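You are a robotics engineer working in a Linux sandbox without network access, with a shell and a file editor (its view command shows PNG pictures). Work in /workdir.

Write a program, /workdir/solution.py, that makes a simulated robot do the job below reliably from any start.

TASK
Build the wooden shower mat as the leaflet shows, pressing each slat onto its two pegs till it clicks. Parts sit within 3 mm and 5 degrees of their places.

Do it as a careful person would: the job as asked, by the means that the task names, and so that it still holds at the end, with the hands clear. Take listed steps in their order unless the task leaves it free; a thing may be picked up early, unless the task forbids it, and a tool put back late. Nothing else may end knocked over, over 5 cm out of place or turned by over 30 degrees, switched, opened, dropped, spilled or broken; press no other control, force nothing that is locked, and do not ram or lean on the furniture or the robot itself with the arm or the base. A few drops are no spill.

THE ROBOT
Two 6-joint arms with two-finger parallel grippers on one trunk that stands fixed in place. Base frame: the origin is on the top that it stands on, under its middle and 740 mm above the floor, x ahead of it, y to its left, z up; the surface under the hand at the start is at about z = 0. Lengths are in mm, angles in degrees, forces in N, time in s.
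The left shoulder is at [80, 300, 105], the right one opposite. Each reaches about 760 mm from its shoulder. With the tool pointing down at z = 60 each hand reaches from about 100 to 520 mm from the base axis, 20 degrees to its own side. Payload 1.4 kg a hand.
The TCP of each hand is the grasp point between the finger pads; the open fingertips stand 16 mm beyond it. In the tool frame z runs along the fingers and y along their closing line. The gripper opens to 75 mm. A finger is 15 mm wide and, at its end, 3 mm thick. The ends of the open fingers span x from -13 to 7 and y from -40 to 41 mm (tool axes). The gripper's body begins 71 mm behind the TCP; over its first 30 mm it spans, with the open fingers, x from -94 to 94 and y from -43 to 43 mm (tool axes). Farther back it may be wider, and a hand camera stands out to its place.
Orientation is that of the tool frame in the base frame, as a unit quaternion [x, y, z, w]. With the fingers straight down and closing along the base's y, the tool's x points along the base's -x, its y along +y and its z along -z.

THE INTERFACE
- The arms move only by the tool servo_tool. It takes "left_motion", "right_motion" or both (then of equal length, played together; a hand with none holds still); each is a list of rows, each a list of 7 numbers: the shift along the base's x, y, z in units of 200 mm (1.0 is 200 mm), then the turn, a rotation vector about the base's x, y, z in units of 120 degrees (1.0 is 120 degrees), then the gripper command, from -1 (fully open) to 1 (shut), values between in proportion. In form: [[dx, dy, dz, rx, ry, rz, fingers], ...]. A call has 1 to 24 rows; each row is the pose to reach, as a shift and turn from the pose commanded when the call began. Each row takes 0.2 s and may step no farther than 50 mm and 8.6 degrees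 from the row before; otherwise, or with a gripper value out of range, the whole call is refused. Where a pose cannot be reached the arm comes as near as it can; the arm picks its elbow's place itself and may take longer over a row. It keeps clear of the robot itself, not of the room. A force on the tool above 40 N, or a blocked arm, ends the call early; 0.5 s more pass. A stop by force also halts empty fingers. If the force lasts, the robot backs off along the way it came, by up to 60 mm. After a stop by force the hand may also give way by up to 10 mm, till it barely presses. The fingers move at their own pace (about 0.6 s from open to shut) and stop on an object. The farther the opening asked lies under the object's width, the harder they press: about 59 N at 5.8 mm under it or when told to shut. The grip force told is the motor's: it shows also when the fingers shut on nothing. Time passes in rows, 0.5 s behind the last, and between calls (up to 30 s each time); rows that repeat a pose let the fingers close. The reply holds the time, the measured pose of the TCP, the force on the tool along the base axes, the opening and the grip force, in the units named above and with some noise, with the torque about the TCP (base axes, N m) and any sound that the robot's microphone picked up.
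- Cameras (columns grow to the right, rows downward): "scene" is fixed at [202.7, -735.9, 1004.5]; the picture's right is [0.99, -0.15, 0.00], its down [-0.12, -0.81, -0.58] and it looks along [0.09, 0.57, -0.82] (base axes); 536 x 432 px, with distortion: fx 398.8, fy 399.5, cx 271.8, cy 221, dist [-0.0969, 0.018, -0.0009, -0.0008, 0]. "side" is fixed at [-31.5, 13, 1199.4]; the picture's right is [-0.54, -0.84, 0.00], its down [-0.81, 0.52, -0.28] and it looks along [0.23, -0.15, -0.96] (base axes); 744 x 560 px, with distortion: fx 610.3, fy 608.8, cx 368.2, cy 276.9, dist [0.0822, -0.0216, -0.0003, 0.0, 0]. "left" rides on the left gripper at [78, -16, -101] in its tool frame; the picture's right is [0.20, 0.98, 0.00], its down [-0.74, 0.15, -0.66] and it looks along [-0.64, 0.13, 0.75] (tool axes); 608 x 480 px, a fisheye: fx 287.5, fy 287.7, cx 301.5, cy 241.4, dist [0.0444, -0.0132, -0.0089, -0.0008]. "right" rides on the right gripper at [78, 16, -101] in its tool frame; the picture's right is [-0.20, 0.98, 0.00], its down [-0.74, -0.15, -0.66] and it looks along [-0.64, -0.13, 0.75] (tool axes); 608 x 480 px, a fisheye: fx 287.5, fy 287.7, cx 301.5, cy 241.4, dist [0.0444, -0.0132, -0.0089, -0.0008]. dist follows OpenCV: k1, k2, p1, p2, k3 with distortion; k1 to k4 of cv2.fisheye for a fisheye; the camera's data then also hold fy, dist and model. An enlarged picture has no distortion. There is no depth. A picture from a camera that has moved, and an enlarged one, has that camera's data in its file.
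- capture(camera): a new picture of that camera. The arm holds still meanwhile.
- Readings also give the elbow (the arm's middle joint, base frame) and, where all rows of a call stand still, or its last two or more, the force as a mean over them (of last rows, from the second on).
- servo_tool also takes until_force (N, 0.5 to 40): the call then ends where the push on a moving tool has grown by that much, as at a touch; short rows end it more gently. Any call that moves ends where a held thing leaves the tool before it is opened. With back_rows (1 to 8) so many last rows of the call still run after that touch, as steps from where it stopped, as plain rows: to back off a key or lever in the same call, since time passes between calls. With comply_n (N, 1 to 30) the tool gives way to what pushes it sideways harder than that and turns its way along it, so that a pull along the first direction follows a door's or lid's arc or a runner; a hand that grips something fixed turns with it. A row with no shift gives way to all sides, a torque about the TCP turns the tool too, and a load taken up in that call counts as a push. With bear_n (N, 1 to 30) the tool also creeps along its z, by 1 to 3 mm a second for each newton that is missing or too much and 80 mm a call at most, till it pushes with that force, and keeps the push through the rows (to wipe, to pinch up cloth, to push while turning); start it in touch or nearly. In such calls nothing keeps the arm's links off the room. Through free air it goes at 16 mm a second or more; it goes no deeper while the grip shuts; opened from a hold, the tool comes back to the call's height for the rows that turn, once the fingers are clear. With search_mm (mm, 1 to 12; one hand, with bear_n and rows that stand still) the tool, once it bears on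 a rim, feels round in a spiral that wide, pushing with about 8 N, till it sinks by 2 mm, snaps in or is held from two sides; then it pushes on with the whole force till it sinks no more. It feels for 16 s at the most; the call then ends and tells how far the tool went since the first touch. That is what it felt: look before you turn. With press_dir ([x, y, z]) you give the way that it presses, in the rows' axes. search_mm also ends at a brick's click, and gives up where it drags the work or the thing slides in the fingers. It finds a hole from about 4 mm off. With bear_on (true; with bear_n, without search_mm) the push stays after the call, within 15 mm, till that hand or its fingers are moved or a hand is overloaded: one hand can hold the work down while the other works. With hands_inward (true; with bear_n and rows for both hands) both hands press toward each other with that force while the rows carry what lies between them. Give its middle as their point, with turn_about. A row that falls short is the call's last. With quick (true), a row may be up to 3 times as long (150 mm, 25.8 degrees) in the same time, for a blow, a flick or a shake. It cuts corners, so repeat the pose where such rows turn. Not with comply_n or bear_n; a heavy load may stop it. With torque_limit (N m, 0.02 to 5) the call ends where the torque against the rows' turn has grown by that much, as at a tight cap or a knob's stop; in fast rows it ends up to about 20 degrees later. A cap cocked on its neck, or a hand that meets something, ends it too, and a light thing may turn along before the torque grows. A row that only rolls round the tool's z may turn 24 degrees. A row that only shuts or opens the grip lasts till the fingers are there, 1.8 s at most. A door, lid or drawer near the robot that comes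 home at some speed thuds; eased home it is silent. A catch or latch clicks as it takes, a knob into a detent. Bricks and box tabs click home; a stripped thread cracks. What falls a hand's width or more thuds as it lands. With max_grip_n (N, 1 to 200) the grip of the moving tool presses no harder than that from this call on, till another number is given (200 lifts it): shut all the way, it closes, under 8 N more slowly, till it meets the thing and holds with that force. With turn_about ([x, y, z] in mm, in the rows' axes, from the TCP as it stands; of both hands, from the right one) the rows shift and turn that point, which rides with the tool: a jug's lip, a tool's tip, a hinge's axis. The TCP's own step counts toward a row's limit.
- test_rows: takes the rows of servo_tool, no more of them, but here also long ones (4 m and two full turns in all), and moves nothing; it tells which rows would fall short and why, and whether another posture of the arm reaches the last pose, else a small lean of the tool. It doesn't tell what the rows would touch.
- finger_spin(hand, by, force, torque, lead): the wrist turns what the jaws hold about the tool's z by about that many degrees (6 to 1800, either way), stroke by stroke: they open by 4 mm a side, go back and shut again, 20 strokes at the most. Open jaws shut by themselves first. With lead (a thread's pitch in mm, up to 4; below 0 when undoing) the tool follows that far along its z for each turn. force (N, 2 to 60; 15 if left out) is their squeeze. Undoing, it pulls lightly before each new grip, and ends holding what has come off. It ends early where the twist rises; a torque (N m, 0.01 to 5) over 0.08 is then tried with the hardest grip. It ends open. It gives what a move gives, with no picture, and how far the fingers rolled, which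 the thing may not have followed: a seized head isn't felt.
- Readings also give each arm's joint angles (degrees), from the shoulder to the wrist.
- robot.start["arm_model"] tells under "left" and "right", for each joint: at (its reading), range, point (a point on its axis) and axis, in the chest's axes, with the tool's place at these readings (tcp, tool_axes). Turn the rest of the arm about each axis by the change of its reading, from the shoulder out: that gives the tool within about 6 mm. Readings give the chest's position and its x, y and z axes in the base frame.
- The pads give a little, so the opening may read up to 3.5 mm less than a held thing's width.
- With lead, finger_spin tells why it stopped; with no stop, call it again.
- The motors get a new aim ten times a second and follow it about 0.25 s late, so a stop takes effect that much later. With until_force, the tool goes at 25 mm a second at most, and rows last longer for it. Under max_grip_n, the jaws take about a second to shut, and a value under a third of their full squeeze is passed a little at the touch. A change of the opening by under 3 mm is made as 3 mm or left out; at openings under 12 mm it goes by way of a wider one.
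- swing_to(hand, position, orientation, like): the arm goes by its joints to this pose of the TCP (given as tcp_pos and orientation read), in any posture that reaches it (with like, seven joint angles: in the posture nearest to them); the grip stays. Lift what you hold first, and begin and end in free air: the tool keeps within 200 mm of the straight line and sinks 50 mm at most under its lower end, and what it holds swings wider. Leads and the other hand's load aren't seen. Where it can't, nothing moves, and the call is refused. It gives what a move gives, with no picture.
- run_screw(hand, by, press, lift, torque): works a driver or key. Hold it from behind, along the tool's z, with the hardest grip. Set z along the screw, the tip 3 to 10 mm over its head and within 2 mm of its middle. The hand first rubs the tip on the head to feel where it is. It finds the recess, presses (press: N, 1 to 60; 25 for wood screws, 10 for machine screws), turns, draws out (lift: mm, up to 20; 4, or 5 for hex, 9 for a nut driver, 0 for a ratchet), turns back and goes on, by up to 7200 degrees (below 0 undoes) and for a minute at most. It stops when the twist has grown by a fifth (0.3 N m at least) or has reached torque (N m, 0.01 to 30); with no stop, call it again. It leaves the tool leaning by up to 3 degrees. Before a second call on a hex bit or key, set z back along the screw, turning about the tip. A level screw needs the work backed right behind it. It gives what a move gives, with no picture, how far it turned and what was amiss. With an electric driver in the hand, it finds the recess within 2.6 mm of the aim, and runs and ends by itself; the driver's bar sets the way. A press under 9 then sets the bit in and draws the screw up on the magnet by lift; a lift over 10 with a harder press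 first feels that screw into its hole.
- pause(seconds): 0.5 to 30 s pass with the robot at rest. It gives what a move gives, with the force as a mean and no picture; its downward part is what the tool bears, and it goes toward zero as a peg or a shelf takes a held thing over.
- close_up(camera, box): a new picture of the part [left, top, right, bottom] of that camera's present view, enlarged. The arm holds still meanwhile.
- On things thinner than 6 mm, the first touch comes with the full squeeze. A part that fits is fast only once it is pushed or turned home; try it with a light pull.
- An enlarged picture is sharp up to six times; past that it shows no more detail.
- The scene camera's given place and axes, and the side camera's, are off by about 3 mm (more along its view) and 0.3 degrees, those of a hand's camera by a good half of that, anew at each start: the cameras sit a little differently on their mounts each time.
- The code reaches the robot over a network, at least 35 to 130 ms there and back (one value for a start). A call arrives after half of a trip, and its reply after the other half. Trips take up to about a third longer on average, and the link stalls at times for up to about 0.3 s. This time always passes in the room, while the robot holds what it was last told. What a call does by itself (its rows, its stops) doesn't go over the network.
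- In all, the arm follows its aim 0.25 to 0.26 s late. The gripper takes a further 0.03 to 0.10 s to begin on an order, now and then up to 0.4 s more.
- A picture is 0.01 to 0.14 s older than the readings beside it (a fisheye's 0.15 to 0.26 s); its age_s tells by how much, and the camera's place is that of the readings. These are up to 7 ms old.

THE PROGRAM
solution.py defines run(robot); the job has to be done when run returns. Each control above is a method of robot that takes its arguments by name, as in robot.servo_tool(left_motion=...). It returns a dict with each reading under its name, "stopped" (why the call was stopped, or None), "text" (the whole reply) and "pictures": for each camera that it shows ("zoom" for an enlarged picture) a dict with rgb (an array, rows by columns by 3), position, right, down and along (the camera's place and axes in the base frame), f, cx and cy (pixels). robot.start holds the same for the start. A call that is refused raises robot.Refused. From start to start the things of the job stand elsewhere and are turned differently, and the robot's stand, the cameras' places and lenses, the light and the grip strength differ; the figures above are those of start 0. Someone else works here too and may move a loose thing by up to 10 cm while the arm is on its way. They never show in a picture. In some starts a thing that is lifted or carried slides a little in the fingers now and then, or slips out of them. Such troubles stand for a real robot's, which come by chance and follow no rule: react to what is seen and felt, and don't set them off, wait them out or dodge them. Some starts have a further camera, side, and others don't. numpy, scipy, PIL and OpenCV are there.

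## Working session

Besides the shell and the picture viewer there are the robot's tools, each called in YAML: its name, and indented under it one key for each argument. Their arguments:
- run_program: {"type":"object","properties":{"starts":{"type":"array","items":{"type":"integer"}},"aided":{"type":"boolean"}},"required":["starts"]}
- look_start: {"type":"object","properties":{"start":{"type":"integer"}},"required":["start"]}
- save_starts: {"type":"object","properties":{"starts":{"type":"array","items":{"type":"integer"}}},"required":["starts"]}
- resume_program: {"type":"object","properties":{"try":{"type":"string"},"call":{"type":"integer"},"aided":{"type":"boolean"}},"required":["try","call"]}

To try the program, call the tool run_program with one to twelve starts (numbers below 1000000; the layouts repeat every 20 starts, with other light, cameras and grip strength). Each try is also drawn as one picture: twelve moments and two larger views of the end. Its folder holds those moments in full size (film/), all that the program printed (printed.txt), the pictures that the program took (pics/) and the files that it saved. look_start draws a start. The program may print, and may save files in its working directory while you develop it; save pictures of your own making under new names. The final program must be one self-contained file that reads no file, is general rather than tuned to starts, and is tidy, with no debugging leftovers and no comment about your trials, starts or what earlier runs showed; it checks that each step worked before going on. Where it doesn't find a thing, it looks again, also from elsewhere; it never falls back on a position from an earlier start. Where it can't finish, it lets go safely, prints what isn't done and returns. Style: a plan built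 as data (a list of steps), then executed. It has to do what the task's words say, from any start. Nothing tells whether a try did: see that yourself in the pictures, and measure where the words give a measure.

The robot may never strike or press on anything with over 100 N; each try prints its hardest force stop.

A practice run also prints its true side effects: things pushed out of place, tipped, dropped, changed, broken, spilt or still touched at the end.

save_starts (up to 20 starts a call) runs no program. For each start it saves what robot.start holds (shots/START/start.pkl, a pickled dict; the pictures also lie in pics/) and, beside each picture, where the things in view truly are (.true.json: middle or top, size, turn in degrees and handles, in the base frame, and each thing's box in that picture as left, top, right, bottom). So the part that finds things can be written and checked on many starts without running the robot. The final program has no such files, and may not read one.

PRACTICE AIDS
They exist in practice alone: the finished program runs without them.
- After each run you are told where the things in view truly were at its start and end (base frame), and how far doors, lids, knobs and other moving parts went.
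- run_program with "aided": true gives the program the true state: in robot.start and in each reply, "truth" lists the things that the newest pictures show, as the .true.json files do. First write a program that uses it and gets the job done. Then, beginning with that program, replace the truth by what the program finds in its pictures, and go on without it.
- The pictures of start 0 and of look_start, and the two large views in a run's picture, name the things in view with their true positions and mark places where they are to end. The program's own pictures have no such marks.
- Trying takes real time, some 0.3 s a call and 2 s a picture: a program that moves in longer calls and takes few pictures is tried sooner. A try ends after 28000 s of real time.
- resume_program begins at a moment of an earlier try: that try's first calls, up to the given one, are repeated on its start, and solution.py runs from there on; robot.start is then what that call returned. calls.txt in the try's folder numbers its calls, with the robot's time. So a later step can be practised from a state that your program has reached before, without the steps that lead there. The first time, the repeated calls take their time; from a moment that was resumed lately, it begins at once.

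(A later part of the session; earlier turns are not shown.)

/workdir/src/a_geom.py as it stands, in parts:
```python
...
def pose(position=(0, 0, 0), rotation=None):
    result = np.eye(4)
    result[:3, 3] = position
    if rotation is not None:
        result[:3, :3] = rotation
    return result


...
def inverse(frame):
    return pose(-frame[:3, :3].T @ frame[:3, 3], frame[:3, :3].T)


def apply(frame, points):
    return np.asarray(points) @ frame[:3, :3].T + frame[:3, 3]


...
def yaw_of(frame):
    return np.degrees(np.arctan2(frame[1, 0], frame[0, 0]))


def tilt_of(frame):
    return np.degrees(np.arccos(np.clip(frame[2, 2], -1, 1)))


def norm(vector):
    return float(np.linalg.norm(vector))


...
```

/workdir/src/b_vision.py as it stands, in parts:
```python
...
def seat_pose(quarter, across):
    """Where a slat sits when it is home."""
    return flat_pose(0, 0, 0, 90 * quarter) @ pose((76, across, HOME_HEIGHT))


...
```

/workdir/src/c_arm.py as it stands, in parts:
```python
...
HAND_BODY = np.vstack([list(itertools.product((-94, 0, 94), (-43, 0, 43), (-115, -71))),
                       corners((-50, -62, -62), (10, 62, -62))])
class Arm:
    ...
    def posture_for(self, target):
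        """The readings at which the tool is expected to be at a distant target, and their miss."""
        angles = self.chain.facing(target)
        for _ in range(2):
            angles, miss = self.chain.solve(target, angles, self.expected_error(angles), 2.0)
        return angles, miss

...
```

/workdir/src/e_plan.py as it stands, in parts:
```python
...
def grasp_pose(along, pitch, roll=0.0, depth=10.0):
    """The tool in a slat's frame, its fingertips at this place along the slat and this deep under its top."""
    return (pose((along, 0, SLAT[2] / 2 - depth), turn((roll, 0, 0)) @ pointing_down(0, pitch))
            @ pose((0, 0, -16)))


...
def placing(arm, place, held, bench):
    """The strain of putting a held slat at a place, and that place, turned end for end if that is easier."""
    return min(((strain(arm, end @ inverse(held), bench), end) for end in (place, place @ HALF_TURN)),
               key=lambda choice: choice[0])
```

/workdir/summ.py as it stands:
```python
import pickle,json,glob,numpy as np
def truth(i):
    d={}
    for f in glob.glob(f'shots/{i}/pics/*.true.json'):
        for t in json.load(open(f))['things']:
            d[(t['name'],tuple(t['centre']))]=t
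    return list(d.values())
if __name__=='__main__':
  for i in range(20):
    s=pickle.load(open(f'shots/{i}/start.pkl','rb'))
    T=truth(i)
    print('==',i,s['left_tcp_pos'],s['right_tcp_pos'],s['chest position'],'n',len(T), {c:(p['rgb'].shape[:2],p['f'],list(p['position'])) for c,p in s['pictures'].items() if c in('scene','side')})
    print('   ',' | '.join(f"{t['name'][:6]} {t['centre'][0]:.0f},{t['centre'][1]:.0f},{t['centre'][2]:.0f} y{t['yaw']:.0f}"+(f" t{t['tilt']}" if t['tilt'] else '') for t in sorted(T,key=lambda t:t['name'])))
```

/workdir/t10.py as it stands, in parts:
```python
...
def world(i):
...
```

```bash
cd /workdir && python - <<'E'
import pickle
L=pickle.load(open('runs/007_start0/log.pkl','rb'))
for n,k,r in L[:3]:
    print(n,{a:(b if a!='pictures' else {c:list(p) for c,p in b.items()}) for a,b in r.items()})
E
ls runs/007_start0/pics | head; cat runs/007_start0/pics/$(ls runs/007_start0/pics | grep json | head -1) | head -c 900; cat t7.py
```

```text
capture {'stopped': None, 'text': 'taken', 'taken': '', 'pictures': {'left': ['position', 'right', 'down', 'along', 'f', 'cx', 'cy', 'fy', 'dist', 'model', 'age_s', 'rgb']}}
servo_tool {'stopped': None, 'text': "clock: 35.2\nleft_tcp_pos: [342.0, 24.6, 55.3]\nleft_orientation: [0.707, 0.692, -0.094, 0.11]\nleft_ft_force: [-3.2, 1.6, -3.6]\nleft_ft_torque: [-0.01, -0.15, -0.03]\nleft_finger_gap: 39.1\nleft_grasp_force: 58.7\nleft_joint angles: [44.2, 23.1, 0.0, 91.8, 52.5, 79.0, -45.9]\nleft_elbow: [148.0, 214.1, 348.0]\nright_tcp_pos: [400.7, -291.6, 123.2]\nright_orientation: [0.003, 1.0, 0.01, -0.001]\nright_ft_force: [-0.1, 0.4, -0.5]\nright_ft_torque: [-0.01, 0.02, -0.01]\nright_finger_gap: 75.0\nright_grasp_force: 0.1\nright_joint angles: [0.7, 25.5, 0.0, 73.7, 80.9, 88.9, 1.1]\nright_elbow: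 [193.8, -298.0, 343.0]\nleft joints allow a turn about the tool's z of: [70.0, -170.0]\nchest position: [-0.0, 0.1, 104.9]\nchest axes: [[1.0, 0.0, 0.0], [0.0, 1.0, 0.0], [0.0, 0.0, 1.0]]", 'clock': 35.2, 'left_tcp_pos': [342.0, 24.6, 55.3], 'left_orientation': [0.707, 0.692, -0.094, 0.11], 'left_ft_force': [-3.2, 1.6, -3.6], 'left_ft_torque': [-0.01, -0.15, -0.03], 'left_finger_gap': 39.1, 'left_grasp_force': 58.7, 'left_joint angles': [44.2, 23.1, 0.0, 91.8, 52.5, 79.0, -45.9], 'left_elbow': [148.0, 214.1, 348.0], 'right_tcp_pos': [400.7, -291.6, 123.2], 'right_orientation': [0.003, 1.0, 0.01, -0.001], 'right_ft_force': [-0.1, 0.4, -0.5], 'right_ft_torque': [-0.01, 0.02, -0.01], 'right_finger_gap': 75.0, 'right_grasp_force': 0.1, 'right_joint angles': [0.7, 25.5, 0.0, 73.7, 80.9, 88.9, 1.1], 'right_elbow': [193.8, -298.0, 343.0], "left joints allow a turn about the tool's z of": [70.0, -170.0], 'chest position': [-0.0, 0.1, 104.9], 'chest axes': [[1.0, 0.0, 0.0], [0.0, 1.0, 0.0], [0.0, 0.0, 1.0]], 'pictures': {}}
capture {'stopped': None, 'text': 'taken', 'taken': '', 'pictures': {'left': ['position', 'right', 'down', 'along', 'f', 'cx', 'cy', 'fy', 'dist', 'model', 'age_s', 'rgb']}}
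044_left.json
044_left.png
047_left.json
047_left.png
049_left.json
049_left.png
051_left.json
051_left.png
053_left.json
053_left.png
{"position": [324.8, 127.2, 129.3], "right": [0.9842, 0.1746, -0.0286], "down": [0.1177, -0.5255, 0.8426], "along": [0.1321, -0.8327, -0.5378], "f": 287.5, "cx": 301.5, "cy": 241.4, "fy": 287.7, "dist": [0.0444, -0.0132, -0.0089, -0.0008], "model": "fisheye", "age_s": 0.226}from dev import *
from summ import truth
import types
LOGS={int(p.split('start')[1].split('/')[0]):p for p in glob.glob('runs/00[89]_start*/log.pkl')}
def fixed(i):
    log=pickle.load(open(LOGS[i],'rb')); st=log[0][2]; rb=types.SimpleNamespace(start=st)
    arms=[Arm(rb,h) for h in('left','right')]; V={}
    for n,k,r in log:
        if n=='servo_tool' and not V:
            for a in arms: a.read(r)
        if n=='close_up': V.setdefault(k['camera'],[]).append(View(r['pictures']['zoom']))
    return log,arms,V
if __name__=='__main__':
  KIT=grid_model()+stop_model()+board_model()+peg_model()
  for i in sorted(LOGS):
    log,arms,V=fixed(i); g=[t for t in truth(i) if 'grid' in t['name']][0]['centre']
    hid=arms[0].boxes()+arms[1].boxes()
    for cam,vs in V.items():
        t0=time.time()
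        c=grid_shifts(vs[0],KIT,flat_pose(350,0,0),hid,160,2)
        for G in c:
            f=Fit(vs[:1],KIT,G,[10,10,0.01,0.01,0.01,3],hid,reaches=(8,4,3))
            print(i,cam,G[:2,3]-g[:2],f.pose[:3,3]-(*g[:2],0),round(yaw_of(f.pose),2),f.count,round(f.share,2),round(time.time()-t0,1))
```

```bash
cd /workdir && cat > t11.py <<'E'
from t10 import *
rows=[]
for i in range(20):
    arms,B=world(i)
    for s in B.loose:
        A=arms[0 if s.pose[1,3]>B.grid[1,3] else 1]
        d=s.pose[:2,3]-A.chain.points[0,:2]
        if norm(d)<175:
            rows.append((round(norm(d)),i,s.colour,s.pose[:2,3],round((yaw_of(s.pose)-np.degrees(np.arctan2(d[1],d[0]))+90)%180-90),round(tilt_of(s.pose))))
for r in sorted(rows,key=lambda r:r[0]): print(r)
print(arms[0].chain.points, arms[0].chain.limits)
E
python t11.py; cat src/exp5.py; cat runs/010_start0/printed.txt | cut -c1-220 | head -60
```

```text
(143, 9, 'brown', array([195., 251.]), 34, 8)
(156, 2, 'brown', array([214., 326.]), 42, 0)
(163, 8, 'brown', array([223., 298.]), -13, 0)
(168, 14, 'brown', array([228., 302.]), 14, 0)
(170, 1, 'cream', array([ 230., -291.]), -14, 0)
(171, 0, 'orange', array([ 220., -240.]), -30, 0)
(172, 13, 'cream', array([ 223., -244.]), 79, 0)
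(175, 14, 'brown', array([ 226., -355.]), 20, 0)
(175, 18, 'orange', array([201., 403.]), -32, 9)
[[ 59.9 299.8  64.2]
 [ 79.9 299.6 105.1]
 [191.3 298.6 344.5]
 [443.1 296.3 359.7]
 [482.3 296.  285.6]
 [442.7 295.7 250.4]] [[-148.  173.]
 [ -88.  118.]
 [   2.  175.]
 [ -88.   88.]
 [   2.  178.]
 [-118.  118.]]
def run(robot):
    A=Arm(robot,'left'); first=True
    for az in (0,-45):
      for pitch in (-15,0,15):
        for yaw in (0,45,90):
            ok=None
            for r in range(230,90,-10):
                T=pose((60+r*np.cos(np.radians(az)),300+r*np.sin(np.radians(az)),34),pointing_down(az+yaw,pitch))
                rep=robot.test_rows(left_motion=[(difference(A.command,T)/(200,200,200,120,120,120)).tolist()+[0.]])
                if first: print(rep['text'][:300],list(rep)); first=False
                if 'short' in rep['text'] and 'no row' not in rep['text'].lower(): 
                    b=apply(T,[(94,0,-71),(94,0,-115),(94,30,-71),(94,-30,-71)]); print(az,pitch,yaw,r,np.linalg.norm(b[:,:2]-(60,300),axis=1).min().round(),A.posture_for(T)[1]<0.5,rep['text'][:110].replace('\n',' ')); break
every row is in reach ['stopped', 'text', 'every row is in reach', 'pictures']
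0 -15 0 130 58.0 True left hand would fall short: row 1 (row 1: the arm would meet the robot's body; short by 80.0 mm and 24.0 degre
0 -15 90 130 123.0 True left hand would fall short: row 1 (row 1: the arm would meet the robot's body; short by 48.0 mm and 3.0 degree
0 0 0 170 76.0 True left hand would fall short: row 1 (row 1: the arm would meet the robot's body; short by 86.0 mm and 25.0 degre
0 0 45 100 47.0 True left hand would fall short: row 1 (row 1: the arm would meet the robot's body; short by 101.0 mm and 12.0 degr
0 0 90 140 145.0 True left hand would fall short: row 1 (row 1: the arm would meet the robot's body; short by 50.0 mm and 3.0 degree
0 15 0 200 79.0 True left hand would fall short: row 1 (row 1: the arm would meet the robot's body; short by 117.0 mm and 31.0 degr
0 15 45 120 60.0 True left hand would fall short: row 1 (row 1: the arm would meet the robot's body; short by 22.0 mm and 3.0 degree
0 15 90 140 155.0 True left hand would fall short: row 1 (row 1: the arm would meet the robot's body; short by 69.0 mm and 6.0 degree
-45 -15 0 220 148.0 True left hand would fall short: row 1 (row 1: the arm would meet the robot's body; short by 224.0 mm and 68.0 degr
-45 -15 45 150 83.0 True left hand would fall short: row 1 (row 1: the arm would meet the robot's body; short by 196.0 mm and 43.0 degr
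-45 -15 90 210 194.0 True left hand would fall short: row 1 (row 1: the arm would meet the robot's body; short by 176.0 mm and 14.0 degr
-45 0 0 230 136.0 True left hand would fall short: row 1 (row 1: the arm would meet the robot's body; short by 252.0 mm and 74.0 degr
-45 0 45 180 103.0 True left hand would fall short: row 1 (row 1: the arm would meet the robot's body; short by 217.0 mm and 45.0 degr
-45 0 90 230 221.0 True left hand would fall short: row 1 (row 1: the arm would meet the robot's body; short by 189.0 mm and 14.0 degr
-45 15 0 230 109.0 True left hand would fall short: row 1 (row 1: the arm would meet the robot's body; short by 256.0 mm and 75.0 degr
-45 15 45 200 116.0 True left hand would fall short: row 1 (row 1: the arm would meet the robot's body; short by 242.0 mm and 48.0 degr
-45 15 90 230 228.0 True left hand would fall short: row 1 (row 1: the arm would meet the robot's body; short by 201.0 mm and 17.0 degr
```

```bash
cd /workdir && cat > t12.py <<'E'
from t10 import *
arms,B=world(9); A=arms[0]
s=[s for s in B.loose if s.colour=='brown' and s.pose[0,3]<200][0]
print(B.grid[:2,3], s.pose)
for flip in (np.eye(4),HALF_TURN):
  for g in GRIPS+[(39,p) for p in (8,0,-8,-15,-22)]+[(a,-22) for a in (0,13,26)]:
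    tool=s.pose@flip@grasp_pose(*g); body=apply(tool,HAND_BODY); out=(tool[:3,3]-A.chain.points[0])*(1,1,0)
    q,m=A.posture_for(tool)
    fb=np.linalg.norm(body[:,:2]-A.chain.points[0,:2],axis=1).min()
    if m<0.5 and fb>55: print(g,round(fb),round(norm(out)),round(body[:,2].min()),q.round(),[round(placing(A,B.grid@seat_pose(k,126),inverse(grasp_pose(*g)),B)[0],1) for k in range(4)])
E
python t12.py
```

```text
[370.   5.] [[ -0.96   0.24  -0.14 195.  ]
 [ -0.24  -0.97   0.   251.  ]
 [ -0.14   0.03   0.99  18.61]
 [  0.     0.     0.     1.  ]]
(13, -15) 60 156 88 [  7.  -7. 134.  59.  86.  20.] [inf, np.float64(1.2), np.float64(1.6), inf]
(26, -8) 61 165 96 [  7. -12. 136.  55.  88.  21.] [inf, np.float64(0.5), np.float64(2.1), inf]
(26, -15) 71 167 89 [  5.  -4. 131.  59.  86.  19.] [inf, np.float64(1.6), np.float64(1.2), inf]
(39, 0) 57 175 94 [  9. -18. 139.  51.  91.  23.] [inf, np.float64(0.2), np.float64(3.3), inf]
(39, -8) 72 177 98 [  6.  -9. 133.  55.  88.  20.] [inf, np.float64(0.6), np.float64(1.6), inf]
(39, -15) 83 179 91 [  4.  -2. 128.  59.  86.  18.] [inf, np.float64(2.1), np.float64(1.0), inf]
(39, -22) 94 180 82 [  3.   5. 124.  64.  84.  16.] [inf, np.float64(4.6), np.float64(0.6), inf]
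(0, -22) 60 147 77 [  6.  -2. 133.  62.  84.  19.] [inf, np.float64(2.8), np.float64(1.5), inf]
(13, -22) 71 158 79 [  5.   0. 130.  63.  84.  18.] [inf, np.float64(3.8), np.float64(1.1), inf]
(26, -22) 82 169 80 [  4.   3. 127.  63.  84.  17.] [inf, np.float64(5.1), np.float64(0.8), inf]
```

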